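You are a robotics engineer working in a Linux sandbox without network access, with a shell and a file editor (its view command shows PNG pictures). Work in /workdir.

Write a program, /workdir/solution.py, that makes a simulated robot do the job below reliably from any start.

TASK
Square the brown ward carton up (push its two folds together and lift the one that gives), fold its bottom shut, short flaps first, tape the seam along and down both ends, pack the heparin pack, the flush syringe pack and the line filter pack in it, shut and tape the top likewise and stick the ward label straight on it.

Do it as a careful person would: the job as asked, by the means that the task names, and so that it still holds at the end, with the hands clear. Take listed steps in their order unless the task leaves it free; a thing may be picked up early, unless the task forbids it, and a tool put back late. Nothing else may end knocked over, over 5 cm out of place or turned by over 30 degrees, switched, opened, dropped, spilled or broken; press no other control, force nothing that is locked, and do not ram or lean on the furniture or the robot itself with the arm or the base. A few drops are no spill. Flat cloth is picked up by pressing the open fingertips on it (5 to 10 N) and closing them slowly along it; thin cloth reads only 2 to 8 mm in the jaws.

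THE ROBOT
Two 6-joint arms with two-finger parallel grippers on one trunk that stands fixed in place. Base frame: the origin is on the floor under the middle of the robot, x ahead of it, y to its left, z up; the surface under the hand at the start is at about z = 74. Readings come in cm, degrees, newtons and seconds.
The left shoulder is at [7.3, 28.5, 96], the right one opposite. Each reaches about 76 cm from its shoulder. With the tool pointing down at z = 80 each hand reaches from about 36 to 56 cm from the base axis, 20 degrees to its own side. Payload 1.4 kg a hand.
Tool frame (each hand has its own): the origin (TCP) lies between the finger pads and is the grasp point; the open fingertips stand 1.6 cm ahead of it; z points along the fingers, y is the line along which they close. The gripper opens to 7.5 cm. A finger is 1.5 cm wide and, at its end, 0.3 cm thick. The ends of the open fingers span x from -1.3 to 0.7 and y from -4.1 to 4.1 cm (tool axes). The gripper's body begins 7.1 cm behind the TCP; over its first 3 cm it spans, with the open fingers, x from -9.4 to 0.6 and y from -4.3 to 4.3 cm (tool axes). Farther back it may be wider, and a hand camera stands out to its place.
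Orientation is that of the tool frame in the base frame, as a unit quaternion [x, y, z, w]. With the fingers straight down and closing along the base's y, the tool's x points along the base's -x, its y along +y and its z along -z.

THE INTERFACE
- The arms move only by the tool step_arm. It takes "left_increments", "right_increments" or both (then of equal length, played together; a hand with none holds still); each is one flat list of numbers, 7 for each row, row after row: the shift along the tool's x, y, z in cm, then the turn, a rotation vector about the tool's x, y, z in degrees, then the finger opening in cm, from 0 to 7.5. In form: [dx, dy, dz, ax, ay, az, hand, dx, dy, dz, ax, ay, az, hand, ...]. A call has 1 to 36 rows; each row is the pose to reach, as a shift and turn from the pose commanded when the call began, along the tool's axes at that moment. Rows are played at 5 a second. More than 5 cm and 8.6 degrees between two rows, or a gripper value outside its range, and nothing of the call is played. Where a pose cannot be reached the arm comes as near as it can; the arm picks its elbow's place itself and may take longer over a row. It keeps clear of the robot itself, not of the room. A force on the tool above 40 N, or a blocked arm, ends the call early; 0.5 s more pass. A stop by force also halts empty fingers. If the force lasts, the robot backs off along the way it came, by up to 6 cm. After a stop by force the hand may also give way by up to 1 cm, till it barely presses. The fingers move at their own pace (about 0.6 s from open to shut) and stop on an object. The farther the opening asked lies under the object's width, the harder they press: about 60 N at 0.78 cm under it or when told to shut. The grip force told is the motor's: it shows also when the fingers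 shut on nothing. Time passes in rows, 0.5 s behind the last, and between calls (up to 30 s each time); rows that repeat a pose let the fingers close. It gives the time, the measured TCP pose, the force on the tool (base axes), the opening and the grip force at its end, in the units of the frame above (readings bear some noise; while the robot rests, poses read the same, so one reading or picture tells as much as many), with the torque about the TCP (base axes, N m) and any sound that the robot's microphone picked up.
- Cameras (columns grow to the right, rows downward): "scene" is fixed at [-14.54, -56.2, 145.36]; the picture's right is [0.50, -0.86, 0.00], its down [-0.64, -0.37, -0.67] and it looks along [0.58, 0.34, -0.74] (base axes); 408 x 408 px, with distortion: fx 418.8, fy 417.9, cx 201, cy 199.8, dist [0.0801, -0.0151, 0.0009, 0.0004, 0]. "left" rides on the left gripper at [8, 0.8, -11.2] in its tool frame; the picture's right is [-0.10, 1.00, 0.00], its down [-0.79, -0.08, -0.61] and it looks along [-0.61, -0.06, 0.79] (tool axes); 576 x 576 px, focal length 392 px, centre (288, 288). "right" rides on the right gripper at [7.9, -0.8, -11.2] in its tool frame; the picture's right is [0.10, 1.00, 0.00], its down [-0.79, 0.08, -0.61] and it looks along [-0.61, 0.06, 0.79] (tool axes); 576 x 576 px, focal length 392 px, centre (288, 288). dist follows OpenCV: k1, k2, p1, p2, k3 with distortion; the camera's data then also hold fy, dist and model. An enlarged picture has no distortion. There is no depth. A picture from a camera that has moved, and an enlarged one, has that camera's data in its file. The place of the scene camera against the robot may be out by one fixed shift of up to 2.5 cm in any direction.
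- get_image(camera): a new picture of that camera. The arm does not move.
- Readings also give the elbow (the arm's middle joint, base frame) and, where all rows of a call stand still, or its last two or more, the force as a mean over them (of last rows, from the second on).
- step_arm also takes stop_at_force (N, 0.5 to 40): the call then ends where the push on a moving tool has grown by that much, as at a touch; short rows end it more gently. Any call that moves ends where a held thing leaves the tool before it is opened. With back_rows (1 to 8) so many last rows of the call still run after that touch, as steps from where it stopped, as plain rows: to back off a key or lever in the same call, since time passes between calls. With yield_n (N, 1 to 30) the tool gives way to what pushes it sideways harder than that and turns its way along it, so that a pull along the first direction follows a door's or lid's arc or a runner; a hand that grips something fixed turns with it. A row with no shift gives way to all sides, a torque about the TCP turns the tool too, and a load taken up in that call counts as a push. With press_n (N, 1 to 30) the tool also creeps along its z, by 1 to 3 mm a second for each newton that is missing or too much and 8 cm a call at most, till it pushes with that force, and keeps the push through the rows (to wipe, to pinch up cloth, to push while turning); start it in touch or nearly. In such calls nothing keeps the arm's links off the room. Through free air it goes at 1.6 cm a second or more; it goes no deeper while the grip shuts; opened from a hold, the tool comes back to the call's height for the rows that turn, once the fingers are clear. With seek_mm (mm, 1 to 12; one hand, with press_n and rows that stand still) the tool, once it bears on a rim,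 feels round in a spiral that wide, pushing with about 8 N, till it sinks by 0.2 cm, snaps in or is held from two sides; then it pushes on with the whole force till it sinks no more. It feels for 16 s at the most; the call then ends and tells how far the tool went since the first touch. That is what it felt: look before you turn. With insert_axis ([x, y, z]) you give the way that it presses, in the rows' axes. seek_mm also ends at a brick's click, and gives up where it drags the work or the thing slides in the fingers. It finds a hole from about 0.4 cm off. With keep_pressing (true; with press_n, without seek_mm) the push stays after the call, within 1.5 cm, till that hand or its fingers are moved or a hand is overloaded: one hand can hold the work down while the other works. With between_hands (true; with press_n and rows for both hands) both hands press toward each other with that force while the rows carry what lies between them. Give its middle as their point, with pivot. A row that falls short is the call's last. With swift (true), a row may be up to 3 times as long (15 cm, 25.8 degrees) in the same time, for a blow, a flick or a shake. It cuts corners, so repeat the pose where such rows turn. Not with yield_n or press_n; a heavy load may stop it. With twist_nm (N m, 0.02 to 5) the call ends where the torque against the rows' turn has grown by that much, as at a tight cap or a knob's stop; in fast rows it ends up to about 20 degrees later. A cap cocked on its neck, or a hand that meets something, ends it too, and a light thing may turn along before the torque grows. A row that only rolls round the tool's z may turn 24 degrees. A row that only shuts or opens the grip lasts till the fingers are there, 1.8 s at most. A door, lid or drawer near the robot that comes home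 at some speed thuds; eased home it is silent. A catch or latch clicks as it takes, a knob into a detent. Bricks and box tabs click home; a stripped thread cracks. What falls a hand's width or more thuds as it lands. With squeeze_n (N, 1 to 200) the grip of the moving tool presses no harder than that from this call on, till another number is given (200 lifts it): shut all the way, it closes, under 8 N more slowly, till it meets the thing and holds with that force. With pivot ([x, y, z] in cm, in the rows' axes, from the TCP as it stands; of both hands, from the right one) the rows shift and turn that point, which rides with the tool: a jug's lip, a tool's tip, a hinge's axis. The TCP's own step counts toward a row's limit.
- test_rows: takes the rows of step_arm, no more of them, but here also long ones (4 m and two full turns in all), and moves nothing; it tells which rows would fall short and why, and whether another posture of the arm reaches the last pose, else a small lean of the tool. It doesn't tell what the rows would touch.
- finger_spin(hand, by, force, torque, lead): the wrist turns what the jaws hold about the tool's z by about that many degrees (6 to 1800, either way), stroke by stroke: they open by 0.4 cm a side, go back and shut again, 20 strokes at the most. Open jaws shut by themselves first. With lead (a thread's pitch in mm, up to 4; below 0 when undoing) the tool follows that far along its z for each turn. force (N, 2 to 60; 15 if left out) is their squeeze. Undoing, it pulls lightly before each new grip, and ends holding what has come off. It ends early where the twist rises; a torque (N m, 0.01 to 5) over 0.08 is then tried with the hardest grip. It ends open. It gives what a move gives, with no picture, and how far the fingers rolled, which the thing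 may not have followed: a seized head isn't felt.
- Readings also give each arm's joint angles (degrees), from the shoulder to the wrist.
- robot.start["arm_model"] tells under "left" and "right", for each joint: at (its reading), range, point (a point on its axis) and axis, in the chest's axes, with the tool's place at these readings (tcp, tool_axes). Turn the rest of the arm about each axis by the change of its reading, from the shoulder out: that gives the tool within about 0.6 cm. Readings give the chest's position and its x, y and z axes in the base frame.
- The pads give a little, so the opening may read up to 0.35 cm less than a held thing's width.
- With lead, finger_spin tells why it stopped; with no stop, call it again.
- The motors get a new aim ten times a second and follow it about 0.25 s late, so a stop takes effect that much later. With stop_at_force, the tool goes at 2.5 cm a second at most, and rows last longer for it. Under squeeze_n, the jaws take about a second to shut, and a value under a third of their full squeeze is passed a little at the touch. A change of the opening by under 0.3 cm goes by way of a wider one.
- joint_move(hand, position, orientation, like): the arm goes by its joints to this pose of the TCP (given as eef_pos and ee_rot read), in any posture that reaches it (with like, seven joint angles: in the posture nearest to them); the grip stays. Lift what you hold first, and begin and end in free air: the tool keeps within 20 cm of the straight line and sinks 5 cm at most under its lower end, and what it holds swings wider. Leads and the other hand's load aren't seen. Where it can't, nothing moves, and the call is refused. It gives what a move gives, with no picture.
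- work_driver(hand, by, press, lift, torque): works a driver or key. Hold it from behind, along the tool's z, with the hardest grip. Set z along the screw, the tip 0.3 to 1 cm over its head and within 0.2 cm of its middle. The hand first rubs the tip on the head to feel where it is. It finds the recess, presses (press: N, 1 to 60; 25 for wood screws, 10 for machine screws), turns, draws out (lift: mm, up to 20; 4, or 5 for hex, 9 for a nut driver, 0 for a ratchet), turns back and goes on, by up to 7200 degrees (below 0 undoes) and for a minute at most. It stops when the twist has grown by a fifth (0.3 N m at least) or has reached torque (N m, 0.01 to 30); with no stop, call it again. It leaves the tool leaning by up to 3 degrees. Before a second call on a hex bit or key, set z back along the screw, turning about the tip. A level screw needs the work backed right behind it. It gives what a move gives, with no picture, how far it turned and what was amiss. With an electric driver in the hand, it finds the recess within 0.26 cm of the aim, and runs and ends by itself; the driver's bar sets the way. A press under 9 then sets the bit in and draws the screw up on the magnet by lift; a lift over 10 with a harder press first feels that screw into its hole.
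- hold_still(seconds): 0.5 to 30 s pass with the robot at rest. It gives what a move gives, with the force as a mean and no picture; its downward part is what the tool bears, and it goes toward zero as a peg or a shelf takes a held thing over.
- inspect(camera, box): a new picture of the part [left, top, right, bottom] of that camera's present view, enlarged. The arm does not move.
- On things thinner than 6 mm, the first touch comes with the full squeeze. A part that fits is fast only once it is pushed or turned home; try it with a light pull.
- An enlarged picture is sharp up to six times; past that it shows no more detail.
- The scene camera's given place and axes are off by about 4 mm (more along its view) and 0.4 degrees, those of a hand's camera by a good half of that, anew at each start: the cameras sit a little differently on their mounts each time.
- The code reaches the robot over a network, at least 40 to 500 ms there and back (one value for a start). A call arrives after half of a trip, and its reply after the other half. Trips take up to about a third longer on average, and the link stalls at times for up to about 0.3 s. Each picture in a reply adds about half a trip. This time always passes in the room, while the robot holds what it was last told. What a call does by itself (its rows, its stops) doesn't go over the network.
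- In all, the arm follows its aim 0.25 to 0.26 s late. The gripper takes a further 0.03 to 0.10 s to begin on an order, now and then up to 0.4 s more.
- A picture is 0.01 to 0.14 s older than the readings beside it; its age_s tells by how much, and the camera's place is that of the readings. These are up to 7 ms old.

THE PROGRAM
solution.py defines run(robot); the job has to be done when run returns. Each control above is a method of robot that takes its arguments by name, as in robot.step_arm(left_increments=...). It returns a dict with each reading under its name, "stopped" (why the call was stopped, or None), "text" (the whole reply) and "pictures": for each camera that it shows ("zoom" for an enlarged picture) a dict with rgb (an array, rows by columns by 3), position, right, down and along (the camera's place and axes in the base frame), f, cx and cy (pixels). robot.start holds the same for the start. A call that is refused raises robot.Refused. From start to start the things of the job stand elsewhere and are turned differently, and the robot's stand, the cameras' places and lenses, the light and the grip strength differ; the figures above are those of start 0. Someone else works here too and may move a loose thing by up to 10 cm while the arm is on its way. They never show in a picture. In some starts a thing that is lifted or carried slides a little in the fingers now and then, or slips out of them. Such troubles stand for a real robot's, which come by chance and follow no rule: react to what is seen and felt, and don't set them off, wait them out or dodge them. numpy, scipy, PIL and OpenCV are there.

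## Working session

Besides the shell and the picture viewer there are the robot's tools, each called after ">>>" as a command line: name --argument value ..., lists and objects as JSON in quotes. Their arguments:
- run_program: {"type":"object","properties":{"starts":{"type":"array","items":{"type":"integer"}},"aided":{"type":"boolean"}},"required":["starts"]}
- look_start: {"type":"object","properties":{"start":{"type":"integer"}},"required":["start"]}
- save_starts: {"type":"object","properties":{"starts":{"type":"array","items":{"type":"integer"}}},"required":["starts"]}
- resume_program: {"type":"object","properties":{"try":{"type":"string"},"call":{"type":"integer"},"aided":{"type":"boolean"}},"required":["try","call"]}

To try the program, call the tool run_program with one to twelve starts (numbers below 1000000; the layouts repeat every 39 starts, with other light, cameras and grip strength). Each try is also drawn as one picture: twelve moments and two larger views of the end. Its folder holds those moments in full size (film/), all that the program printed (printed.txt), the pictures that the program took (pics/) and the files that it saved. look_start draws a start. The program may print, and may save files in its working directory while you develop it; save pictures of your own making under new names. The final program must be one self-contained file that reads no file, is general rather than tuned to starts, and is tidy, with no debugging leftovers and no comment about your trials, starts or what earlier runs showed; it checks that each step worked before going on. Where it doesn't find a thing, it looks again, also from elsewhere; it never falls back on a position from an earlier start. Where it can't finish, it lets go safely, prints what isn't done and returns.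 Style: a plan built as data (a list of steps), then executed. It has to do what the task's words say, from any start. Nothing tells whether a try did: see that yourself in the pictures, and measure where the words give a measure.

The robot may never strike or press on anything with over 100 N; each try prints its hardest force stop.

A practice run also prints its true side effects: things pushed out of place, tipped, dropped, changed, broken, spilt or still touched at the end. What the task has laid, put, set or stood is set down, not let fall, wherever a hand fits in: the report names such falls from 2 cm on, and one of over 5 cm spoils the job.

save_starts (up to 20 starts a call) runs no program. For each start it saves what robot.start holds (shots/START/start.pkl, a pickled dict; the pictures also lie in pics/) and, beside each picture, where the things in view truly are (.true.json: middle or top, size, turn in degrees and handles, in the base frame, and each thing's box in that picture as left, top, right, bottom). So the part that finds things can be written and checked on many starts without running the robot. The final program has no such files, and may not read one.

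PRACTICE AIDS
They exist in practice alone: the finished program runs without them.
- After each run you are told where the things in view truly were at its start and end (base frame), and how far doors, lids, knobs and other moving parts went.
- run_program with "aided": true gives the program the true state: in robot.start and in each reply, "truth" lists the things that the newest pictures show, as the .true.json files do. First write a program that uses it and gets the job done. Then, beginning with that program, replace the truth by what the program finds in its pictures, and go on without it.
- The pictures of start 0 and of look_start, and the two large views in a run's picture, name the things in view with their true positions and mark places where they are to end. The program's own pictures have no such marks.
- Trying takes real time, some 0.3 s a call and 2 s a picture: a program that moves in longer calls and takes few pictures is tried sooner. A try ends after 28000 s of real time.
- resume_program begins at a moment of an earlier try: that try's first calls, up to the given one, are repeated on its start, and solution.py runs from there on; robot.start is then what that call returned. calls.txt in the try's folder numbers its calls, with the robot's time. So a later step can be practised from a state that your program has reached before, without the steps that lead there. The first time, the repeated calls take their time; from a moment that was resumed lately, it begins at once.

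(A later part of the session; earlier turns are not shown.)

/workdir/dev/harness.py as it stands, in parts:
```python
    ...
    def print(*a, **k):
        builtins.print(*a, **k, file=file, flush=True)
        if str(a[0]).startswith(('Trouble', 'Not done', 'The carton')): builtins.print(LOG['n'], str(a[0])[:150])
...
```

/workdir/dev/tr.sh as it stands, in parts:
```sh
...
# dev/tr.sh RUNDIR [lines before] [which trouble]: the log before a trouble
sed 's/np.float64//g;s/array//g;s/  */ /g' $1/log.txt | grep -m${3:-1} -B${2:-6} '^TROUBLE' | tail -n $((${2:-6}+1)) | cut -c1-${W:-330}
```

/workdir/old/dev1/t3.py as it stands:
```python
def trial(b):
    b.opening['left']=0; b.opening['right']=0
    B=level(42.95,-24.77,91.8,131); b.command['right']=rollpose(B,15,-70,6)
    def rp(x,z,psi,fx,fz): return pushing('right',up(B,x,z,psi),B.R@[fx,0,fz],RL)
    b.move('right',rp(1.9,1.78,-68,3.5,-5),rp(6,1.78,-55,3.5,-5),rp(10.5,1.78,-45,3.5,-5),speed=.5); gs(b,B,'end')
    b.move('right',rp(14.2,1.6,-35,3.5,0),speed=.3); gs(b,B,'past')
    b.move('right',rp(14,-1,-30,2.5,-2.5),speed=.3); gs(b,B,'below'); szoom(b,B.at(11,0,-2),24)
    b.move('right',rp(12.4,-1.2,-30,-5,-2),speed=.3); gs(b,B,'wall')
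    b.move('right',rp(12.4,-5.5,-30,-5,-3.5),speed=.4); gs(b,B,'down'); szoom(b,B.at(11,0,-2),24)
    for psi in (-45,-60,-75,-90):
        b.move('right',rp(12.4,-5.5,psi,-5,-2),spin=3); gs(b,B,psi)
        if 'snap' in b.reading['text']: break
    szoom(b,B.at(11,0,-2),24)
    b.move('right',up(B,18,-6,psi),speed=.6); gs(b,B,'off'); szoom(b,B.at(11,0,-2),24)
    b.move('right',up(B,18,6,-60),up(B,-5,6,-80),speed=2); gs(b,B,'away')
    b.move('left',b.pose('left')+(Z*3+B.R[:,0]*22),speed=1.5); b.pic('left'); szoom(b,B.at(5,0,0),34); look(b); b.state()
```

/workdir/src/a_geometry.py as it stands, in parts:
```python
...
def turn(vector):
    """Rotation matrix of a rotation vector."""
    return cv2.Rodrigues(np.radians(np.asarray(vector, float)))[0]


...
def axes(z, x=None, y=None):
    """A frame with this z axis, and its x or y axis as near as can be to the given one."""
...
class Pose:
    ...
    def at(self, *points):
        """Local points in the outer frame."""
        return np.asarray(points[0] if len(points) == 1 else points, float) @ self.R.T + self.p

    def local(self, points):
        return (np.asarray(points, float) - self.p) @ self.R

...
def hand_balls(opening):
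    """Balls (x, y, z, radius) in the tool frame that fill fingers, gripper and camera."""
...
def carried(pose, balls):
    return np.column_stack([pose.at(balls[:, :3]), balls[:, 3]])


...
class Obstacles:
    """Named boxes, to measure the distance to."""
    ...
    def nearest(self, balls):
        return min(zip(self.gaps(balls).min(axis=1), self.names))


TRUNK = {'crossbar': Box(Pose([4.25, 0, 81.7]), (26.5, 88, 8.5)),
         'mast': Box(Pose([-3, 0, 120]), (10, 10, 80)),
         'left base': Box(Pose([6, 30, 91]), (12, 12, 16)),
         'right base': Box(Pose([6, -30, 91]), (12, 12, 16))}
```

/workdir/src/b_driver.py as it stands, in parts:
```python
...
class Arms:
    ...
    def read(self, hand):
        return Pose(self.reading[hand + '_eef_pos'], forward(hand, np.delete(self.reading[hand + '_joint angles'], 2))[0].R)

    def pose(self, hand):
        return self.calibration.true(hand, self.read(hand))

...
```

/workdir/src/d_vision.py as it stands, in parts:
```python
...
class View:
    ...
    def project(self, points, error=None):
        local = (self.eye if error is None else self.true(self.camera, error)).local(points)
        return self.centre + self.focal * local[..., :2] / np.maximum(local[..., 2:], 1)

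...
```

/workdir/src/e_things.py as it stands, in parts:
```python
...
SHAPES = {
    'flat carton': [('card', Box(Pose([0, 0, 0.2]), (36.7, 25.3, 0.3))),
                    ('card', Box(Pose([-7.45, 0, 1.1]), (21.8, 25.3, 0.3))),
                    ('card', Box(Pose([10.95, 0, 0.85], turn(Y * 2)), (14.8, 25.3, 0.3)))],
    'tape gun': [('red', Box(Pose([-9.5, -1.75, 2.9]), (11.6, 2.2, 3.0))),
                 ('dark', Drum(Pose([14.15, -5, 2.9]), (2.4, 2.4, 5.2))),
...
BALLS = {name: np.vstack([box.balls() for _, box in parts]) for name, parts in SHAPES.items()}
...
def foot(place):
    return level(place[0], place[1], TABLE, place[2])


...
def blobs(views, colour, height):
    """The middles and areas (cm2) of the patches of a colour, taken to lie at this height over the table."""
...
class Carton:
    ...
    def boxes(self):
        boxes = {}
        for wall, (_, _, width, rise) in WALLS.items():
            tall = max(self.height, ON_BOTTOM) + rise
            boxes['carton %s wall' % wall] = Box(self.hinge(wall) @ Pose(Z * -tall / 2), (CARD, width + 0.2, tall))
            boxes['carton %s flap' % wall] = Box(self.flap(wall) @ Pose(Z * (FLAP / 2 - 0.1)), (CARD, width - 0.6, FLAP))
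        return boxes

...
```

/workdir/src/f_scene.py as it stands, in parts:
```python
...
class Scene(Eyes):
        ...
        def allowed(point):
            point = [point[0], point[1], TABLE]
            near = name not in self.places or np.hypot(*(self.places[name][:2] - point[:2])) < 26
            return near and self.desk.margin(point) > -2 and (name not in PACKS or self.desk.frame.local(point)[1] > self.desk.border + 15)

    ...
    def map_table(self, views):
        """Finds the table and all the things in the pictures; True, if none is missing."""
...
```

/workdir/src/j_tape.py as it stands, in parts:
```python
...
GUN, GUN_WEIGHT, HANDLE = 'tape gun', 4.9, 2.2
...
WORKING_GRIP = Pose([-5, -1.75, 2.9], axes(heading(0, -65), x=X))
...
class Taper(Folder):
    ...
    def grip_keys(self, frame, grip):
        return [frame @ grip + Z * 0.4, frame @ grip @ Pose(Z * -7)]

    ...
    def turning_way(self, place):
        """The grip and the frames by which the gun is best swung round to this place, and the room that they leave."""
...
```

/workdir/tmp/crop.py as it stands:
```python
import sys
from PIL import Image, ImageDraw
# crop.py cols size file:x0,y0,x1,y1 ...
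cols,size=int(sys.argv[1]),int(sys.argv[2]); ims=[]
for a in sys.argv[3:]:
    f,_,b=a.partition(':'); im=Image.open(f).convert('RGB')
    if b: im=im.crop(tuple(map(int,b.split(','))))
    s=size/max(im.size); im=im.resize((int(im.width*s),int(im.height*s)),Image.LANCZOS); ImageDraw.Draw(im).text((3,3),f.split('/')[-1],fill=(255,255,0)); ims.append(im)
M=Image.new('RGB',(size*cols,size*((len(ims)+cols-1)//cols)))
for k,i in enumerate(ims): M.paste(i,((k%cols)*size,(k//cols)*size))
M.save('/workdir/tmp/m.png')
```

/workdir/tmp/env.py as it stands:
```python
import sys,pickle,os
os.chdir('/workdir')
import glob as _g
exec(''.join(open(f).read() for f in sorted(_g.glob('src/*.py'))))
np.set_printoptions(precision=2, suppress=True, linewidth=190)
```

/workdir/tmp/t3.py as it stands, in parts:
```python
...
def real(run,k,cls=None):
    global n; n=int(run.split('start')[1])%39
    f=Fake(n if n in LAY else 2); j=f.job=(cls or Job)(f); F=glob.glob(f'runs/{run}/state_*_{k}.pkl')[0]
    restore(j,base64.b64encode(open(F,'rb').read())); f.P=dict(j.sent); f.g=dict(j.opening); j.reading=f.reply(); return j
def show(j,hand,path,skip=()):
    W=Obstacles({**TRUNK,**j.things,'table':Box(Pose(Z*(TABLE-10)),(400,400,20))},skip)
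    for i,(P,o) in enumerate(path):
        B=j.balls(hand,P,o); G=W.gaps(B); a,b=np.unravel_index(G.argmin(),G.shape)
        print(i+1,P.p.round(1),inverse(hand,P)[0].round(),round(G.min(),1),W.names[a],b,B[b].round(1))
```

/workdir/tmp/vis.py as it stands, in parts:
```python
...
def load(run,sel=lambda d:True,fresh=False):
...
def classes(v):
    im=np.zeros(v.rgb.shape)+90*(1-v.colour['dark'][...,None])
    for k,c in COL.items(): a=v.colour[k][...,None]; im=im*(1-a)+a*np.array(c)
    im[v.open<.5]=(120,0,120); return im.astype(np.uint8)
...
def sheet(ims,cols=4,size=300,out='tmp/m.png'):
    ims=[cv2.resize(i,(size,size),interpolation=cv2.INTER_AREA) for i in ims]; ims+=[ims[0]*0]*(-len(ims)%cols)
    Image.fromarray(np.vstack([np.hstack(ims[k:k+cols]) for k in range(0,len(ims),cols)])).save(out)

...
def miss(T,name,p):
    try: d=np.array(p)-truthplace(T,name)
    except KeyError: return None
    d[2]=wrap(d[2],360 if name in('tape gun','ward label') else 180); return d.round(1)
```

```bash
cd /workdir && cat src/a_geometry.py | sed -n '/^# ---.*robot\|^# ---.*arm/,$p' | head -150; cat src/b_driver.py
```

```text
# ---------------------------------------------------------------- the arms

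SIDE = {'left': 1, 'right': -1}
OTHER = {'left': 'right', 'right': 'left'}
LIMITS = np.array([[-148, 173], [-88, 118], [2, 175], [-88, 88], [2, 178], [-118, 118]], float)
STIFFNESS = np.array([400, 400, 300, 14, 14, 10.0])
FLANGE = np.array([[0, 0, 1], [0, 1, 0], [-1, 0, 0]], float)
OPEN = 7.5
TIP = np.array([-0.3, 0, 1.6])


def shoulder(hand):
    return np.array([6, 30 * SIDE[hand], 96.0])


def forward(hand, q):
    """The tool's pose, and the places of shoulder, elbow, both wrist joints and the motor that stands out from the second."""
    s = SIDE[hand]
    R = turn(Z * -s * q[0])
    joints = [shoulder(hand) + R @ [2, 0, 0]]
    for angle, link in ((q[1], [0, 0, 26.4]), (q[2] - 90, [24.5, 0, 6]), (q[3], [7.4, 0, 0])):
        R = R @ turn(Y * angle)
        joints.append(joints[-1] + R @ link)
    motor, R = joints[-1] + R[:, 2] * 7, R @ turn(Z * s * (q[4] - 90)) @ turn(X * -s * q[5])
    return Pose(joints[-1] + R @ [16.63, 0, -4.4], R @ FLANGE), joints + [motor]


def inverse(hand, pose):
    """Joint angles for a pose, and how many degrees they keep from their ends (below 0: out of reach)."""
    s, upper, fore = SIDE[hand], 26.4, 25.22
    w = pose.at(-4.4, 0, -16.63) - shoulder(hand)
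    azimuth = bearing(w)
    R = turn(Z * -azimuth) @ pose.R @ FLANGE.T
    yaw = np.degrees(np.arcsin(np.clip(R[1, 0], -1, 1)))
    pitch = (bearing([R[0, 0], -R[2, 0]]) + 90) % 360 - 90
    R = turn(Z * -yaw) @ turn(Y * -pitch) @ R
    out, up = np.hypot(w[0], w[1]) - 2 - 7.4 * cos(pitch), w[2] + 7.4 * sin(pitch)
    span = np.hypot(out, up)
    bend = np.degrees(np.arccos(np.clip((span ** 2 - upper ** 2 - fore ** 2) / (2 * upper * fore), -1, 1)))
    lean = bearing([up, out]) - bearing([upper + fore * cos(bend), fore * sin(bend)])
    q = np.array([-s * azimuth, lean, bend + 13.76, pitch - lean - bend + 76.24, 90 + s * yaw, -s * bearing(R[1:, 1])])
    return q, min((q - LIMITS[:, 0]).min(), (LIMITS[:, 1] - q).min(), 8 * (upper + fore - span))


def jacobian(hand, q):
    """Shift and turn of the tool for one degree of each joint."""
    here = forward(hand, q)[0]
    moved = [forward(hand, q + step)[0] for step in np.eye(6) * 0.05]
    return np.array([np.r_[m.p - here.p, turn_vector(m.R @ here.R.T)] for m in moved]).T / 0.05


def pushing(hand, pose, force, at=TIP, twist=ZERO):
    """The pose to command so that the soft arm, standing at 'pose', pushes with this force at a point of the tool."""
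    q = inverse(hand, pose)[0]
    torque = jacobian(hand, q).T @ np.r_[np.asarray(force) * 0.573, cross(pose.R @ at, force) * 0.01 + twist]
    return forward(hand, q + np.degrees(torque / STIFFNESS))[0]


@lru_cache(64)
def hand_balls(opening):
    """Balls (x, y, z, radius) in the tool frame that fill fingers, gripper and camera."""
    finger = [(-0.3, 0.15, 1.4, 0.2), (0.2, 0.3, 0, 0.4), (-1.2, 0.3, 0, 0.4), (0.1, 0.5, -2.7, 0.5), (-3, 0.6, -1.8, 0.6),
              (-5.2, 0.5, -3.2, 0.5), (-3, 1, -4, 1), (0, 0.6, -5.6, 0.6), (-8.8, 0.6, -6, 0.6), (-4.4, 1.1, -5.6, 1.2)]
    balls = [(x, s * (opening / 2 + y), z, r) for x, y, z, r in finger for s in (1, -1)]
    balls += [(x, y, -8.6, 1.6) for x in (-7.9, -4.4, -0.9) for y in (-2.8, 0, 2.8)]
    return np.array(balls + [(-4.4, 0, -12.5, 3.3), (2, 0, -11.8, 1.2), (5, 0, -11.8, 1.2), (8.7, 0, -12, 2)])


def carried(pose, balls):
    return np.column_stack([pose.at(balls[:, :3]), balls[:, 3]])


def arm_balls(hand, pose, opening, q=None):
    """Balls in the base frame that fill the hand and the arm."""
    root, elbow, pitch, yaw, motor = forward(hand, inverse(hand, pose)[0] if q is None else q)[1]
    links = [(*motor, 3.3), (*(motor + yaw) / 2, 3.2), (*yaw, 3.9), (*pitch, 4)] + [(*(pitch + (elbow - pitch) * share), 3.5) for share in (0.25, 0.5, 0.75, 1)]
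    links += [(*(root + (elbow - root) * share), 4.5) for share in (0.55, 0.78)]
    return np.vstack([carried(pose, hand_balls(opening)), links])


def between(one, other):
    return (cdist(one[:, :3], other[:, :3]) - one[:, None, 3] - other[None, :, 3]).min()


CUBE = np.array([[x, y, z] for x in (-0.5, 0.5) for y in (-0.5, 0.5) for z in (-0.5, 0.5)])


class Box:
    def __init__(self, pose, size):
        self.pose, self.size = pose, np.array(size, float)

    def corners(self):
        return self.pose.at(CUBE * self.size)

    def hides(self, eye, points):
        """Which of the points lie behind the box as seen from the eye."""
        start = self.pose.local(eye)
        ray = self.pose.local(points) - start + 1e-9
        one, two = (-self.size / 2 - start) / ray, (self.size / 2 - start) / ray
        enters, leaves = np.minimum(one, two).max(axis=1), np.maximum(one, two).min(axis=1)
        return (enters < leaves) & (leaves > 0) & (enters < 1 - 0.6 / np.linalg.norm(ray, axis=1))

    def balls(self, step=3):
        """Balls that roughly fill the box."""
        radius = min(self.size.min(), step) / 2
        ticks = [np.linspace(radius - side / 2, side / 2 - radius, 1 + int(np.ceil((side - 2 * radius) / step))) for side in self.size]
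        return carried(self.pose, np.array([(*point, radius) for point in product(*ticks)]))


class Drum(Box):
    """A cylinder about the z axis."""
    RING = np.array([[cos(a) / 2, sin(a) / 2, z] for a in range(0, 360, 15) for z in (-0.5, 0.5)])

    def corners(self):
        return self.pose.at(self.RING * self.size)

    def balls(self, step=3):
        radius = min(self.size.min(), step) / 2
        return carried(self.pose, np.insert(self.RING[::3] * (self.size - 2 * radius), 3, radius, axis=1))


class Obstacles:
    """Named boxes, to measure the distance to."""

    def __init__(self, boxes, skip=()):
        self.names = [name for name in boxes if not any(word in name for word in skip)]
        self.R = np.array([boxes[name].pose.R for name in self.names])
        self.p = np.array([boxes[name].pose.p for name in self.names])[:, None]
        self.half = np.array([boxes[name].size / 2 for name in self.names])[:, None]
        self.round = np.array([type(boxes[name]) is Drum for name in self.names])

    def gaps(self, balls):
        """The distance from each box to each ball."""
        local = np.abs((balls[:, :3] - self.p) @ self.R)
        local[self.round, :, :2] = np.linalg.norm(local[self.round, :, :2], axis=2, keepdims=True) * [1, 0]
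        beyond = local - self.half
        return np.linalg.norm(np.maximum(beyond, 0), axis=2) + np.minimum(beyond.max(axis=2), 0) - balls[:, 3]

    def nearest(self, balls):
        return min(zip(self.gaps(balls).min(axis=1), self.names))


TRUNK = {'crossbar': Box(Pose([4.25, 0, 81.7]), (26.5, 88, 8.5)),
         'mast': Box(Pose([-3, 0, 120]), (10, 10, 80)),
         'left base': Box(Pose([6, 30, 91]), (12, 12, 16)),
         'right base': Box(Pose([6, -30, 91]), (12, 12, 16))}


# ---------------------------------------------------------------- moving the arms

class Trouble(Exception):
    """A step did not go as planned."""


class Slip(Trouble):
    """What was between the fingers has left them."""


def insist(move, *arguments, **options):
    """Repeats a move that was stopped only because what the fingers touched gave way."""
    for _ in range(3):
        with suppress(Slip):
            return move(*arguments, **options)
    return move(*arguments, **options)


class Calibration:
    """How far each arm truly stands from its readings: six joints, the camera's mount (turn, shift) and the arm's foot."""
    PART = {'left': slice(0, 15), 'right': slice(15, 30)}
    AT_FIRST = np.tile([1.5, 1, 1, 2.5, 2.5, 2.5] + [0.3] * 3 + [0.25] * 3 + [0.3] * 3, 2)
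    DRIFT = np.tile([0.06] * 3 + [0.15] * 3 + [0] * 6 + [0.04] * 3, 2)
    EACH_VIEW = np.array([0.35] * 3 + [0.15] * 3)

    def __init__(self):
        self.offset, self.doubt = np.zeros(30), np.diag(self.AT_FIRST ** 2)

    def true(self, hand, pose, sign=1):
        """The true pose for one that is read; with sign -1, the other way round."""
        offset, q = sign * self.offset[self.PART[hand]], inverse(hand, pose)[0]
        read, true = forward(hand, q)[0], forward(hand, q + offset[:6])[0]
        return Pose(pose.p + true.p - read.p + offset[12:], true.R @ read.R.T @ pose.R)

    def mount(self, hand, given):
        offset = self.offset[self.PART[hand]]
        return Pose(given.p + offset[9:12], turn(offset[6:9]) @ given.R)

    def slopes(self, hand, tool, camera):
        """How each offset turns a camera about the tool's point, and shifts it."""
        lever = np.radians([cross(axis, tool.p - camera.p) for axis in tool.R.T]).T
        none, slopes = np.zeros((3, 3)), np.zeros((6, 30))
        slopes[:, self.PART[hand]] = np.hstack([np.roll(jacobian(hand, inverse(hand, tool)[0]), 3, axis=0),
                                                np.block([[tool.R, none, none], [lever, tool.R, np.eye(3)]])])
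        return slopes


class Arms:
    """Plays paths of (pose, opening) on the robot and keeps track of what was commanded. All poses are true ones."""
    setbacks = 0  # how often the present step has gone wrong

    def __init__(self, robot):
        self.robot, self.reading, self.calibration = robot, robot.start, Calibration()
        self.sent = {hand: self.read(hand) for hand in SIDE}
        self.command, self.lag = dict(self.sent), {hand: Pose() for hand in SIDE}
        self.opening = {hand: min(OPEN, self.width(hand) + 0.1) for hand in SIDE}

    def read(self, hand):
        return Pose(self.reading[hand + '_eef_pos'], forward(hand, np.delete(self.reading[hand + '_joint angles'], 2))[0].R)

    def pose(self, hand):
        return self.calibration.true(hand, self.read(hand))

    def width(self, hand):
        return self.reading[hand + '_gripper_width']

    def call(self, name, **arguments):
        reply = getattr(self.robot, name)(**arguments)
        if 'left_eef_pos' in reply:
            self.reading = reply
        return reply

    def for_motors(self, hand, pose):
        lag = self.lag[hand]
        pose = self.calibration.true(hand, Pose(pose.p + lag.p, lag.R @ pose.R), -1)
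        q, margin = inverse(hand, pose)
        if margin < -12:
            raise Trouble('the %s hand does not reach that far' % hand)
        return pose if margin > 1 else forward(hand, np.clip(q, LIMITS[:, 0] + 1, LIMITS[:, 1] - 1))[0]

    def take_stock(self, hand):
        """Works out anew which true pose the motors have been sent to."""
        pose, lag = self.calibration.true(hand, self.sent[hand]), self.lag[hand]
        self.command[hand] = Pose(pose.p - lag.p, lag.R.T @ pose.R)

    def rows(self, paths):
        """The paths for the motors, at equal length and in steps that one row can take; short ones where the arms are close."""
        rows, last = {hand: [] for hand in paths}, dict(self.sent)
        for k in range(max(map(len, paths.values()))):
            step = {hand: path[min(k, len(path) - 1)] for hand, path in paths.items()}
            ahead = {**last, **{hand: self.for_motors(hand, pose) for hand, (pose, _) in step.items()}}
            close = between(*(arm_balls(hand, ahead[hand], OPEN) for hand in SIDE)) < 8
            count = 1 + int(max((np.array(last[hand].gap(ahead[hand])) / ((1.6, 5.2) if close else (4.7, 8.2))).max() for hand in step))
            for hand, (_, opening) in step.items():
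                rows[hand] += [(last[hand].toward(ahead[hand], (n + 1) / count), opening) for n in range(count)]
            last = ahead
        return rows

    def increments(self, hand, rows):
        sent = self.sent[hand]
        return [round(float(number), 4) for pose, opening in rows for number in (*sent.local(pose.p), *turn_vector(sent.R.T @ pose.R), opening)]

    def play(self, paths, **options):
        """Plays one path for each named hand, together. Returns what was said of it."""
        rows, text = self.rows(paths), ''
        for first in range(0, max(map(len, rows.values())), 36):
            parts = {hand: path[first:first + 36] for hand, path in rows.items()}
            reply = self.call('step_arm', **options, **{hand + '_increments': self.increments(hand, part) for hand, part in parts.items()})
            text += reply['text']
            short = [line for line in reply['text'].splitlines() if 'out of reach' in line]
            for hand, part in parts.items():
                self.sent[hand], self.opening[hand] = part[-1]
                if reply['stopped'] or any(line.startswith(hand) for line in short):
                    self.sent[hand], self.lag[hand] = self.read(hand), Pose()
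                self.take_stock(hand)
            if reply['stopped'] or short:
                raise (Slip if 'left the tool' in reply['text'] else Trouble)(reply['stopped'] or short[0])
        self.command.update({hand: path[-1][0] for hand, path in paths.items()})
        return text

    def line(self, hand, *goals, opening=None, speed=3.0, spin=7.0, rows=1):
        """A path of straight pieces from the commanded pose through the goals."""
        path, start = [], self.command[hand]
        opening = self.opening[hand] if opening is None else opening
        for goal in goals:
            length, angle = start.gap(goal)
            count = int(np.ceil(max(rows, length / speed, angle / spin)))
            path += [(start.toward(goal, (k + 1) / count), opening) for k in range(count)]
            start = goal
        return path

    def swing(self, hand, *goals, opening=None):
        """A path through the goals along which the joints turn evenly."""
        path, start = [], self.command[hand]
        opening = self.opening[hand] if opening is None else opening
        for goal in goals:
            q0, q1 = inverse(hand, start)[0], inverse(hand, goal)[0]
            count = 1
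            while True:
                poses = [start] + [forward(hand, q0 + (q1 - q0) * k / count)[0] for k in range(1, count)] + [goal]
                worst = max(max(a.gap(b)[0] / 4.2, a.gap(b)[1] / 7.8) for a, b in zip(poses, poses[1:]))
                if worst <= 1:
                    break
                if count > 150:
                    raise Trouble('no smooth way for the %s hand' % hand)
                count = int(np.ceil(count * worst))
            path += [(pose, opening) for pose in poses[1:]]
            start = goal
        return path

    def move(self, hand, *goals, opening=None, speed=3.0, spin=7.0, rows=1, **options):
        return self.play({hand: self.line(hand, *goals, opening=opening, speed=speed, spin=spin, rows=rows)}, **options)

    def grip(self, hand, opening, squeeze=200):
        self.play({hand: [(self.command[hand], opening)] * 4}, squeeze_n=squeeze)
        return self.width(hand)

    def settle(self, *hands, within=0.15, tries=2):
        """Takes out what the soft joints lag behind the command."""
        for _ in range(tries):
            if all(max(np.array(self.pose(hand).gap(self.command[hand])) / (1, 10)) < within for hand in hands):
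                break
            for hand in hands:
                now, goal, lag = self.pose(hand), self.command[hand], self.lag[hand]
                self.lag[hand] = Pose(lag.p + goal.p - now.p, goal.R @ now.R.T @ lag.R)
            self.play({hand: self.line(hand, self.command[hand]) for hand in hands})

    def touch(self, hand, pose, way, at=TIP):
        """Feels along the way for a surface that is expected at this pose. Returns how much farther on it lies."""
        before, idle = (self.pose(hand).at(at) - pose.at(at)) @ way, None
        for depth in np.arange(0.2, 3, 0.3):
            self.move(hand, pose + way * depth, speed=0.5)
            reached = (self.pose(hand).at(at) - pose.at(at)) @ way
            push = -np.dot(self.reading[hand + '_ft_force'], way)
            idle = push if idle is None else idle
            print('   touch', round(depth, 1), round(reached, 2), round(push), end='')  #dev
            if depth - reached > (0.3 if reached < before + 0.13 else 0.55) or push > idle + 18:
                return reached + 0.1
            before = reached
        raise Trouble('the %s hand felt nothing where it should have touched' % hand)
```

```bash
cd /workdir && grep -v "head pan" runs/094_start30/log.txt | sed -n '/== 1 /,$p' | sed 's/np.float64//g;s/array//g;s/  */ /g' | cut -c1-330 | head -24; sed -n 106,116p runs/094_start30/calls.txt | cut -c1-260; ls runs/094_start30/pics/*.png | xargs -n1 basename | awk -F_ '$1>108 && $1<135' | tr '\n' ' '; cat src/g_slide.py; cat tmp/t3.py
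```

```text
== 1 square_up #104 204s cpu 61 
 stage [ 9. -50. -39.] [ 9. -50. -39.] [ 23. -46. 21.]
Trouble while trying to lay the tape gun ready: stopped in row 1 (right hand): the force on the tool passed its limit at 40 N (the readings are from after the stop); the commanded pose is now the measured one
TROUBLE 110 Trouble ['stage_gun:1885', 'turn_gun:1852', 'take:1794', 'grip:415', 'play:377']
Trouble while freeing the hands: stopped in row 4 (right hand): the force on the tool passed its limit at 47 N (the readings are from after the stop); the commanded pose is now the measured one
TROUBLE 111 Trouble ['free_hands:2490', 'back_off:2479', 'insist:275', 'move:412', 'play:377']
Trouble while freeing the hands: stopped in row 3 (right hand): the force on the tool passed its limit at 42 N (the readings are from after the stop); the commanded pose is now the measured one
TROUBLE 112 Trouble ['free_hands:2490', 'back_off:2479', 'insist:275', 'move:412', 'play:377']
 carton [ 38.9 -18.9 128.3 -11.8 -22.5 0.5 1.1 1.5] 216 0.86 ('miss', ([-0.5, -1.4, 1.1]), 'lbf=-23 lw=80 rw=80')
 stage [ 9. -50. -39.] [ 9. -50. -39.] [ 23. -46. 21.]
 ! 117 ['heard: thud']
Trouble while trying to lay the tape gun ready: the tape gun is nowhere to be seen
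TROUBLE 128 Trouble ['stage_gun:1885', 'turn_gun:1852', 'hover:1784', 'locate:1188']
 carton [ 45.9 -6.4 90.2 -16.4 -20.4 1.4 2.5 2.2] 250 0.98 ('miss', ([ 0.2, -0.9, 1.2]), 'lbf=-23 lw=73 rw=73')
 stage [ 9. -50. -39.] [ 9. -50. -39.] [ 23. -46. 21.]
Trouble while trying to lay the tape gun ready: the tape gun is nowhere to be seen
TROUBLE 145 Trouble ['stage_gun:1885', 'turn_gun:1852', 'hover:1784', 'locate:1188']
Not done: lay the tape gun ready; fold the bottom's short flaps; fold the bottom's long flaps; tape the bottom; turn the carton over; find a place for packing; pack the heparin pack; pack the flush syringe pack; pack the line filter pack; set the carton out for folding; fold the top's short flaps; fold the top's long flaps; tape
106 231.1 s get_image
107 232.6 s step_arm
108 233.4 s step_arm
109 234.6 s step_arm
110 235.5 s step_arm
111 236.8 s step_arm
112 238.0 s step_arm
113 238.9 s step_arm
114 239.0 s get_image
115 242.8 s step_arm
116 242.8 s get_image
109_scene.png 113_scene.png 115_scene.png 119_left.png 122_right.png 125_right.png 133_left.png 

# ---------------------------------------------------------------- sliding things over the table under a fingertip

STEPS = [(i, j) for i in (-1, 0, 1) for j in (-1, 0, 1) if i or j]
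SHIFTS = np.stack(np.meshgrid(*[np.arange(-33, 33.1, 1.5)] * 2, [0], indexing='ij'), axis=-1)[:, :, 0]
PRESS_SPOTS = {'flat carton': [(x, y, 1.1) for x in (-8, 0, 9) for y in (-4, 4)], 'tape gun': [HUB + heading(a) * 2.4 for a in range(0, 360, 90)],
               **{name: [np.array([s * (size[0] / 2 - 2.2), 0, size[2]]) for s in (0, -1, 1)] for name, (_, size) in PACKS.items()}}


class Slider(Scene):
    def slide_way(self, name, accept):
        """The frames along the easiest way to a place that is accepted."""
        start = foot(self.places[name])
        balls, obstacles = carried(start, BALLS[name]), Obstacles({**self.things, **(TRUNK if name in PACKS else {})}, (name,))
        gaps = np.array([obstacles.gaps((balls + np.insert(row, 3, 0, axis=1)[:, None]).reshape(-1, 4)).min(axis=0).reshape(len(row), -1).min(axis=1)
                         for row in SHIFTS])
        spots = start.p + SHIFTS
        reach = np.min([np.linalg.norm(spots - shoulder(hand) * [1, 1, 0] - Z * TABLE, axis=2) for hand in SIDE], axis=0)
        toll = 1 + 12 * ramp(gaps, 2.5, 0) + 200 * ramp(gaps, 0, -4) + 500 * ((self.desk.margin(spots) < 4) | (reach > 69))
        cost, home = np.full(gaps.shape, np.inf), (len(gaps) // 2,) * 2
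        cost[home] = 0
        for _ in range(70):
            around = np.pad(cost, 1, constant_values=np.inf)
            cost = np.min([cost] + [np.roll(around, step, (0, 1))[1:-1, 1:-1] + toll * np.hypot(*step) for step in STEPS], axis=0)
        for cell in zip(*np.unravel_index(np.argsort(cost, axis=None), cost.shape)):
            if cost[cell] < 450 and (gaps[cell] > 1.5 or cell == home) and accept(start + SHIFTS[cell]):
                cells = [cell]
                while cells[-1] != home:
                    cells.append(min((tuple(np.clip(np.add(cells[-1], step), 0, len(cost) - 1)) for step in STEPS), key=cost.__getitem__))
                shifts = np.array([SHIFTS[cell] for cell in cells[::-1]])
                shifts[1:-1] = (shifts[:-2] + shifts[1:-1] + shifts[2:]) / 3
                return [start + shift for shift in shifts]
        return None

    def slide_poses(self, frames, choice):
        spot, R = choice
        return [placing(frame.at(spot), frame.R @ frames[0].R.T @ R, TIP) for frame in frames]

    def slide_choice(self, name, frames, **options):
        """The hand, and its spot on the thing and its axes, that suit this way best; and the room they leave."""
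        flat, results = name == 'flat carton', []
        keys = [frames[k] for k in sorted({0, len(frames) // 3, 2 * len(frames) // 3, len(frames) - 1})]
        for hand in SIDE:
            point = frames[len(frames) // 2].p
            if flat:
                ways = postures(hand, point, (-40, -20, 0, 20, 40), (55, 70)) + postures(hand, point, (0,), (90,), range(-90, 91, 30))
            else:
                ways = postures(hand, point, (-36, -18, 0, 18, 36), (48, 54, 66, 80, 95), (-90, -45, 0, 45, 90), 66)
            # A wide thing follows best when it is pressed at its front; a pack, which may tip, in its middle.
            costs = [0.4 * abs(spot[0]) if name in PACKS else 0.04 * (frames[0].at(spot) - frames[-1].at(spot)) @ frames[0].R @ unit(spot)
                     for spot in PRESS_SPOTS[name]]
            choices = [(cost + more, (spot, R)) for cost, R in ways for more, spot in zip(costs, PRESS_SPOTS[name])]
            results.append((*self.best(hand, choices, lambda choice: [pose + Z * 0.5 for pose in self.slide_poses(keys, choice)], enough=1.8,
                                       opening=OPEN * flat, skip=(name, 'table')[:1 + flat], other=self.resting(OTHER[hand]), **options), hand))
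        _, choice, room, _, hand = max(results, key=lambda result: result[0])
        return hand, choice, room

    def slide(self, name, frames, force):
        """Slides a thing along the frames and finds it anew. Stops short where no hand can follow."""
        hand, choice, room = self.slide_choice(name, frames)
        while room < 0.3 and len(frames) > 4:
            frames = frames[:len(frames) * 2 // 3]
            hand, choice, room = self.slide_choice(name, frames)
        if room < 0.1:
            raise Trouble('no hand gets at the ' + name)
        print('   slide', name, hand, frames[0].p[:2], frames[-1].p[:2], round(frames[-1].yaw - frames[0].yaw), 'room', round(room, 1))  #dev
        self.rest(OTHER[hand])
        back = Z * 3 - choice[1][:, 2] * 3
        self.arrive(hand, self.slide_poses(frames, choice)[0] + back, OPEN * (name == 'flat carton'))
        seen = self.command[hand]
        if self.locate(name, hand, self.look(hand)) > 2.5:
            return
        found = foot(self.places[name])
        error = found.at(choice[0]) - frames[0].at(choice[0])
        poses = [pose + error * (1 - k / len(frames)) for k, pose in enumerate(self.slide_poses(frames, choice))]
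        if self.command[hand].gap(seen)[0] > 3:
            self.travel(hand, poses[0] + back)
        self.move(hand, poses[0] + Z * 1.8, speed=2)
        self.settle(hand, tries=1)
        sink = self.touch(hand, poses[0] + Z * 0.8, -Z) - 0.8
        ahead = [ZERO] + [unit(b.p - a.p + 1e-6) for a, b in zip(poses, poses[1:])]
        self.move(hand, *[pushing(hand, pose - Z * sink, (way * 0.35 - Z) * force) for pose, way in zip(poses, ahead)], speed=1.2, spin=3, rows=2)
        self.move(hand, poses[-1] + Z * 1.5, poses[-1] + back, speed=1.5)
        self.put(name, (*frames[-1].p[:2], self.places[name][2] + wrap(frames[-1].yaw - frames[0].yaw)))
        self.locate(name, hand, self.look(hand))

    def shift_until(self, name, accept, force=7):
        """Slides a thing until its place is accepted; accept(frame, slack) is asked with more slack for a place yet to be reached."""
        for _ in range(5):
            if accept(foot(self.places[name]), 0):
                return
            frames = self.slide_way(name, lambda frame: accept(frame, 1))
            if not frames:
                raise Trouble('there is no way to slide the ' + name)
            self.slide(name, frames, force)
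        raise Trouble('the %s does not slide where it should' % name)
import sys,glob; sys.argv=['x']
exec(open('/workdir/dev/dry.py').read().split("verbose=")[0])
def real(run,k,cls=None):
    global n; n=int(run.split('start')[1])%39
    f=Fake(n if n in LAY else 2); j=f.job=(cls or Job)(f); F=glob.glob(f'runs/{run}/state_*_{k}.pkl')[0]
    restore(j,base64.b64encode(open(F,'rb').read())); f.P=dict(j.sent); f.g=dict(j.opening); j.reading=f.reply(); return j
def show(j,hand,path,skip=()):
    W=Obstacles({**TRUNK,**j.things,'table':Box(Pose(Z*(TABLE-10)),(400,400,20))},skip)
    for i,(P,o) in enumerate(path):
        B=j.balls(hand,P,o); G=W.gaps(B); a,b=np.unravel_index(G.argmin(),G.shape)
        print(i+1,P.p.round(1),inverse(hand,P)[0].round(),round(G.min(),1),W.names[a],b,B[b].round(1))
```

```bash
cd /workdir && R=runs/094_start30/pics; python3 tmp/crop.py 3 480 $R/113_scene.png $R/115_scene.png $R/119_left.png; cat > tmp/t8.py <<'E'
exec(open('/workdir/tmp/t3.py').read())
j=real('094_start30',2); print(j.places)
room,grip,frames=j.turning_way(np.array([23,-46,21.])); print(room,grip.p,grip.R[:,2])
show(j,'right',[(p,5) for p in j.grip_keys(frames[0],grip)],(GUN,'table'))
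print(foot(j.places[GUN]).at(np.array([[-15.3,-1.75,2.9],[-7.5,-1.75,2.9]])))
print(Obstacles(TRUNK).nearest(carried(foot(j.places[GUN]),BALLS[GUN])))
j=real('094_start28',5); print(j.places)
show(j,'right',[(p,4.5) for p in j.grip_keys(foot(j.places[GUN]),WORKING_GRIP)],(GUN,'table'))
E
python3 tmp/t8.py; grep "stage" runs/094_start*/log.txt | sed 's/.*start\([0-9]*\).*stage/\1/' | cut -c1-90 | grep -v "_gun"
```

```text
{'tape gun': array([  8.95, -50.41, -38.76]), 'ward label': array([  67.04,  -11.44, -112.41]), 'heparin pack': array([54.67,  6.68, 42.49]), 'flush syringe pack': array([58.27, -4.04, 37.64]), 'line filter pack': array([ 67.54,   4.62, 129.42])}
1.3000398739781982 [-6.   -1.75  2.9 ] [-0.17  0.   -0.98]
1 [  3.2 -48.   77.3] [-83.  17. 143.  27.  97. -44.] 1.3 crossbar 2 [  4.8 -45.7  77.3   0.4]
2 [  4.1 -48.8  83.8] [-81.   6. 136.  46.  97. -42.] 2.1 crossbar 2 [  5.7 -46.5  83.8   0.4]
[[ -4.08 -42.2   76.9 ]
 [  2.01 -47.08  76.9 ]]
(np.float64(-0.9499999999999944), 'crossbar')
{'ward label': array([ 74.1 , -13.08, 208.6 ]), 'heparin pack': array([62.33,  2.8 , 63.01]), 'flush syringe pack': array([ 56.51, -15.67,  30.04]), 'line filter pack': array([ 49.47,  -1.06, 133.53]), 'tape gun': array([ 13.91, -56.27, -26.36])}
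1 [  8.7 -55.6  77.3] [-109.   20.  149.    8.   65.   98.] 2.1 other work 22 [ -2.3 -53.3  81.8   1.6]
2 [  6.  -54.3  83.2] [-117.    6.  145.   30.   65.   89.] 1.9 crossbar 20 [ -2.4 -47.   87.7   1.6]
25 [  4. -60. -16.] [  4. -60. -16.] [  4. -60. -16.]
26 [ 17. -50. -21.] [ 17. -50. -21.] [ 23. -52. -11.]
27 [ 20. -59. -48.] [ 20. -59. -48.] [ 20. -55. -18.]
28 [ 12. -54. -26.] [ 12. -54. -26.] [ 14. -56. -26.]
29 [  9. -59. -35.] [  9. -59. -35.] [  9. -59. -35.]
30 [  9. -50. -39.] [  9. -50. -39.] [ 23. -46.  21.]
30 [  9. -50. -39.] [  9. -50. -39.] [ 23. -46.  21.]
30 [  9. -50. -39.] [  9. -50. -39.] [ 23. -46.  21.]
31 [  8. -59. -36.] [  8. -59. -36.] [  8. -59. -36.]
32 [ 12. -63. -36.] [ 12. -63. -36.] [ 12. -61. -36.]
32 [ 12. -63. -36.] [ 12. -63. -36.] [ 28. -59.   4.]
33 [ 16. -57. -44.] [ 16. -58. -44.] [ 18. -56. -24.]
34 [ 22. -51. -21.] [ 22. -52. -22.] [ 26. -48.   8.]
35 [  1. -55. -27.] [  1. -55. -27.] [  3. -57. -27.]
```

View /workdir/tmp/m.png

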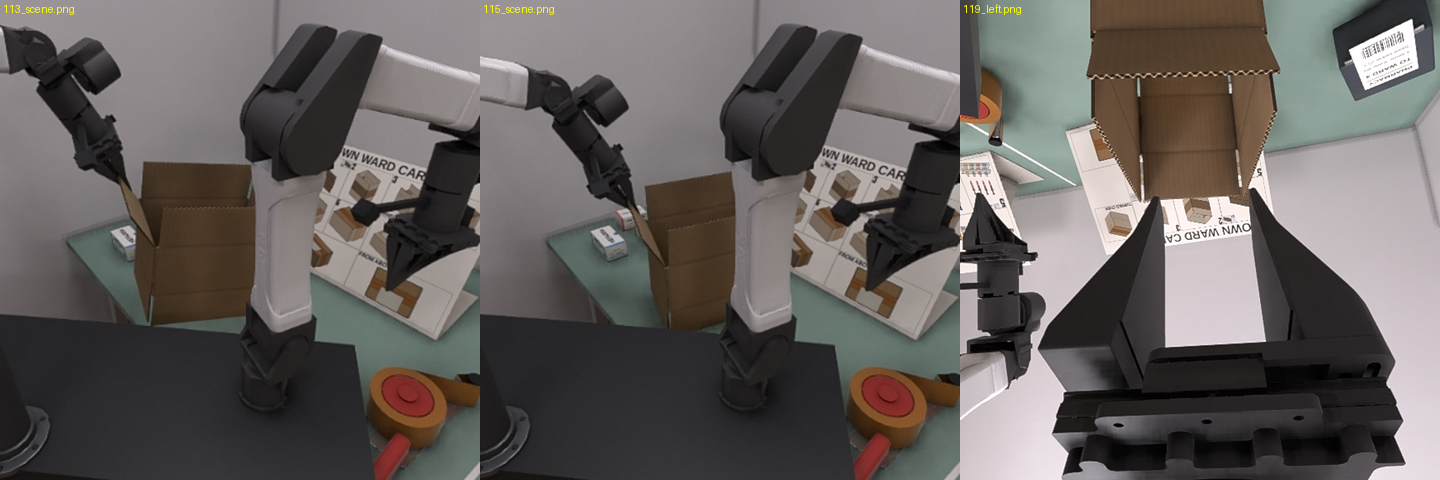

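```bash
cd /workdir && cat > tmp/t8.py <<'E'
exec(open('/workdir/tmp/vis.py').read())
W=Obstacles({str(k):b for k,(c,b) in enumerate(SHAPES[GUN]) if k})
for x in (-6,-7.5,-9,-10.5):
    print(x,[(lean,round(min(W.nearest(carried(Pose([x, -1.75, 2.9], turn(Y * lean) @ axes(-Z, x=-X)),hand_balls(o)))[0] for o in (5,2.2)),1)) for lean in (-24,-12,0,10,20)])
print('work',[W.nearest(carried(WORKING_GRIP,hand_balls(o)))[0] for o in (4.5,2.2)])
V=load('runs/094_start24',lambda d:d['n']<32,True)
T=V[-1].T; ims=[]
for v in V:
    p=v.project(np.array(T['flush syringe pack']['centre']))
    if (p>20).all() and (p<556).all() and v.eye.local(np.array(T['flush syringe pack']['centre']))[2]>0:
        x,y=np.clip(p.astype(int),110,466); ims+=[v.rgb[y-110:y+110,x-110:x+110],classes(v)[y-110:y+110,x-110:x+110]]; print(v.rec['n'],v.hand,p)
sheet(ims[:16],8,190)
E
python3 tmp/t8.py
```

```text
-6 [(-24, np.float64(2.0)), (-12, np.float64(1.3)), (0, np.float64(0.3)), (10, np.float64(-0.7)), (20, np.float64(-1.7))]
-7.5 [(-24, np.float64(3.2)), (-12, np.float64(1.9)), (0, np.float64(0.7)), (10, np.float64(-0.1)), (20, np.float64(-0.5))]
-9 [(-24, np.float64(4.4)), (-12, np.float64(3.1)), (0, np.float64(2.0)), (10, np.float64(1.2)), (20, np.float64(-0.5))]
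-10.5 [(-24, np.float64(5.7)), (-12, np.float64(4.5)), (0, np.float64(3.0)), (10, np.float64(1.4)), (20, np.float64(-0.4))]
work [np.float64(2.968738442592669), np.float64(3.045122330469234)]
4 left [252.99 200.68]
8 right [275.22 263.08]
10 right [392.25 100.22]
14 left [449.51 120.42]
16 left [394.57 342.41]
20 left [138.3  271.36]
22 left [256.37 386.65]
24 left [313.24 104.48]
30 right [542.84  67.1 ]
```

View /workdir/tmp/m.png

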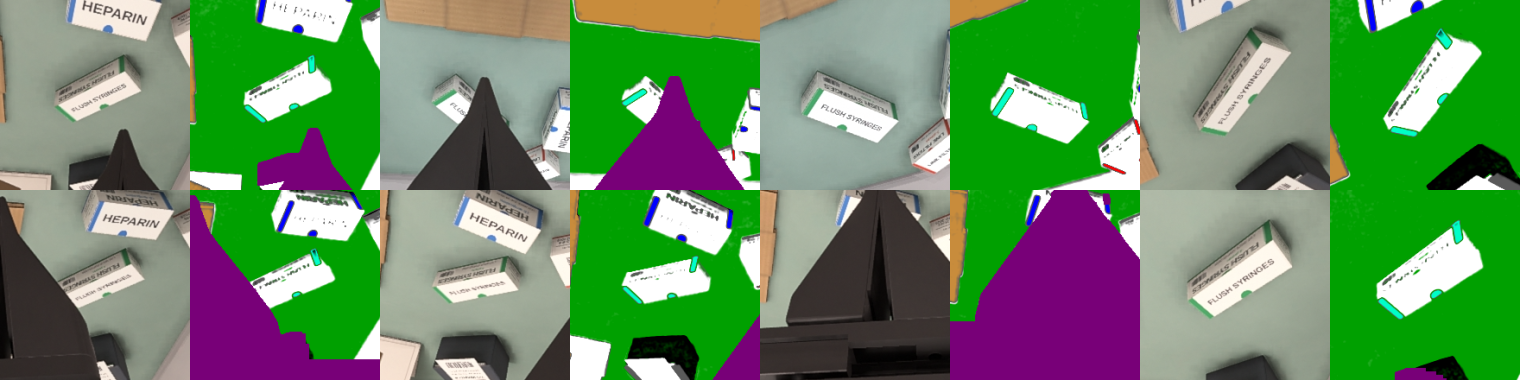

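```bash
cd /workdir && cat > tmp/t8.py <<'E'
exec(open('/workdir/tmp/vis.py').read())
V=load('runs/094_start24',lambda d:d['n']<17,True)
j=object.__new__(Job); j.things={}; j.places={}; j.carton=None; j.calibration=V[0].cal; j.take_stock=lambda h:None
_s=search
def search(views,name,allowed,guess=None,screens=()):
    r=_s(views,name,allowed,guess,screens); print(name,r,r and miss(V[-1].T,name,r[0]))
    if 'flush' in name: print([(b[0][:2].round(),round(b[1],1),allowed(b[0])) for b in blobs(views,'green',2.9)][:14])
    return r
print(j.map_table(V)); d=j.desk; print(d.yaw,d.front,d.back,d.left,d.border,d.boxes['leaflet'].pose.p); print([v.error.round(1) for v in V])
E
python3 tmp/t8.py | sed 's/np.float64//g;s/array//g;s/np.True_/T/g;s/np.False_/F/g;s/  */ /g'
```

```text
flat carton (([ 29.01, -27.83, 221. ]), np.float32(0.96987915)) [ 0.5 -0.9 2.6]
tape gun (([ 8.58, -51.43, -17. ]), np.float32(0.8597179)) [-1.7 -0. -1. ]
ward label (([ 72.33, -23.59, -109. ]), np.float32(0.76094204)) [ 0.2 -0.9 0. ]
heparin pack (([44.09, 3.77, 37. ]), np.float32(0.889454)) [-0.2 -0.2 2. ]
flush syringe pack (([ 53.98, -8.04, -96. ]), np.float32(0.79909337)) [-0.1 -0.8 0. ]
[(([ 4., -73.]), (7.6), F), (([ 4., -73.]), (6.7), F), (([ -7., -62.]), (4.2), F), (([ 54., -13.]), (3.8), T), (([ 54., -13.]), (3.8), T), (([ 54., -14.]), (3.7), T), (([ 53., -15.]), (3.5), T), (([51., -1.]), (2.4), T), (([51., -1.]), (1.9), T), (([52., -1.]), (1.7), T), (([ -3., -103.]), (1.7), F), (([52., -2.]), (1.4), T), (([57., -7.]), (1.0), T), (([ -3., -99.]), (1.0), F)]
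line filter pack (([ 12.32, -52.94, -9. ]), np.float32(0.84097195)) [-43.5 -62.5 -1. ]
heparin pack (([44.09, 3.77, 37. ]), np.float32(0.889454)) [-0.2 -0.2 2. ]
flush syringe pack (([ 53.98, -8.04, -96. ]), np.float32(0.79909337)) [-0.1 -0.8 0. ]
[(([ 4., -73.]), (7.6), F), (([ 4., -73.]), (6.7), F), (([ -7., -62.]), (4.2), F), (([ 54., -13.]), (3.8), T), (([ 54., -13.]), (3.8), T), (([ 54., -14.]), (3.7), T), (([ 53., -15.]), (3.5), T), (([51., -1.]), (2.4), T), (([51., -1.]), (1.9), T), (([52., -1.]), (1.7), T), (([ -3., -103.]), (1.7), F), (([52., -2.]), (1.4), T), (([57., -7.]), (1.0), T), (([ -3., -99.]), (1.0), F)]
line filter pack (([ 12.32, -52.94, -9. ]), np.float32(0.84097195)) [-43.5 -62.5 -1. ]
False
-44.97061701862551 21.222860261295665 93.35598275749727 54.07537372386746 -45.52779893385384 [ 58.41 -55.91 80.93]
[([ 3.1, 0. , -2.8, -0.6, 1.3, 0.7]), ([-0.3, -0.7, -1.2, -0.4, -0.4, 0.4]), ([ 2.7, 1.6, -2.7, -1.2, 0.5, 0.6]), ([ 0.1, 3.2, -2.3, -1.3, -1.1, 0.2]), ([ 0.9, 3.2, -1.9, -1.4, -0.9, -0.2]), ([ 3.4, 0.6, -2.4, -1.1, 1.2, 0.3]), ([-0.6, -0.5, -1.2, -0.5, -0.3, 0.4]), ([-0.6, -0.5, -1.2, -0.4, -0.2, 0.3])]
```

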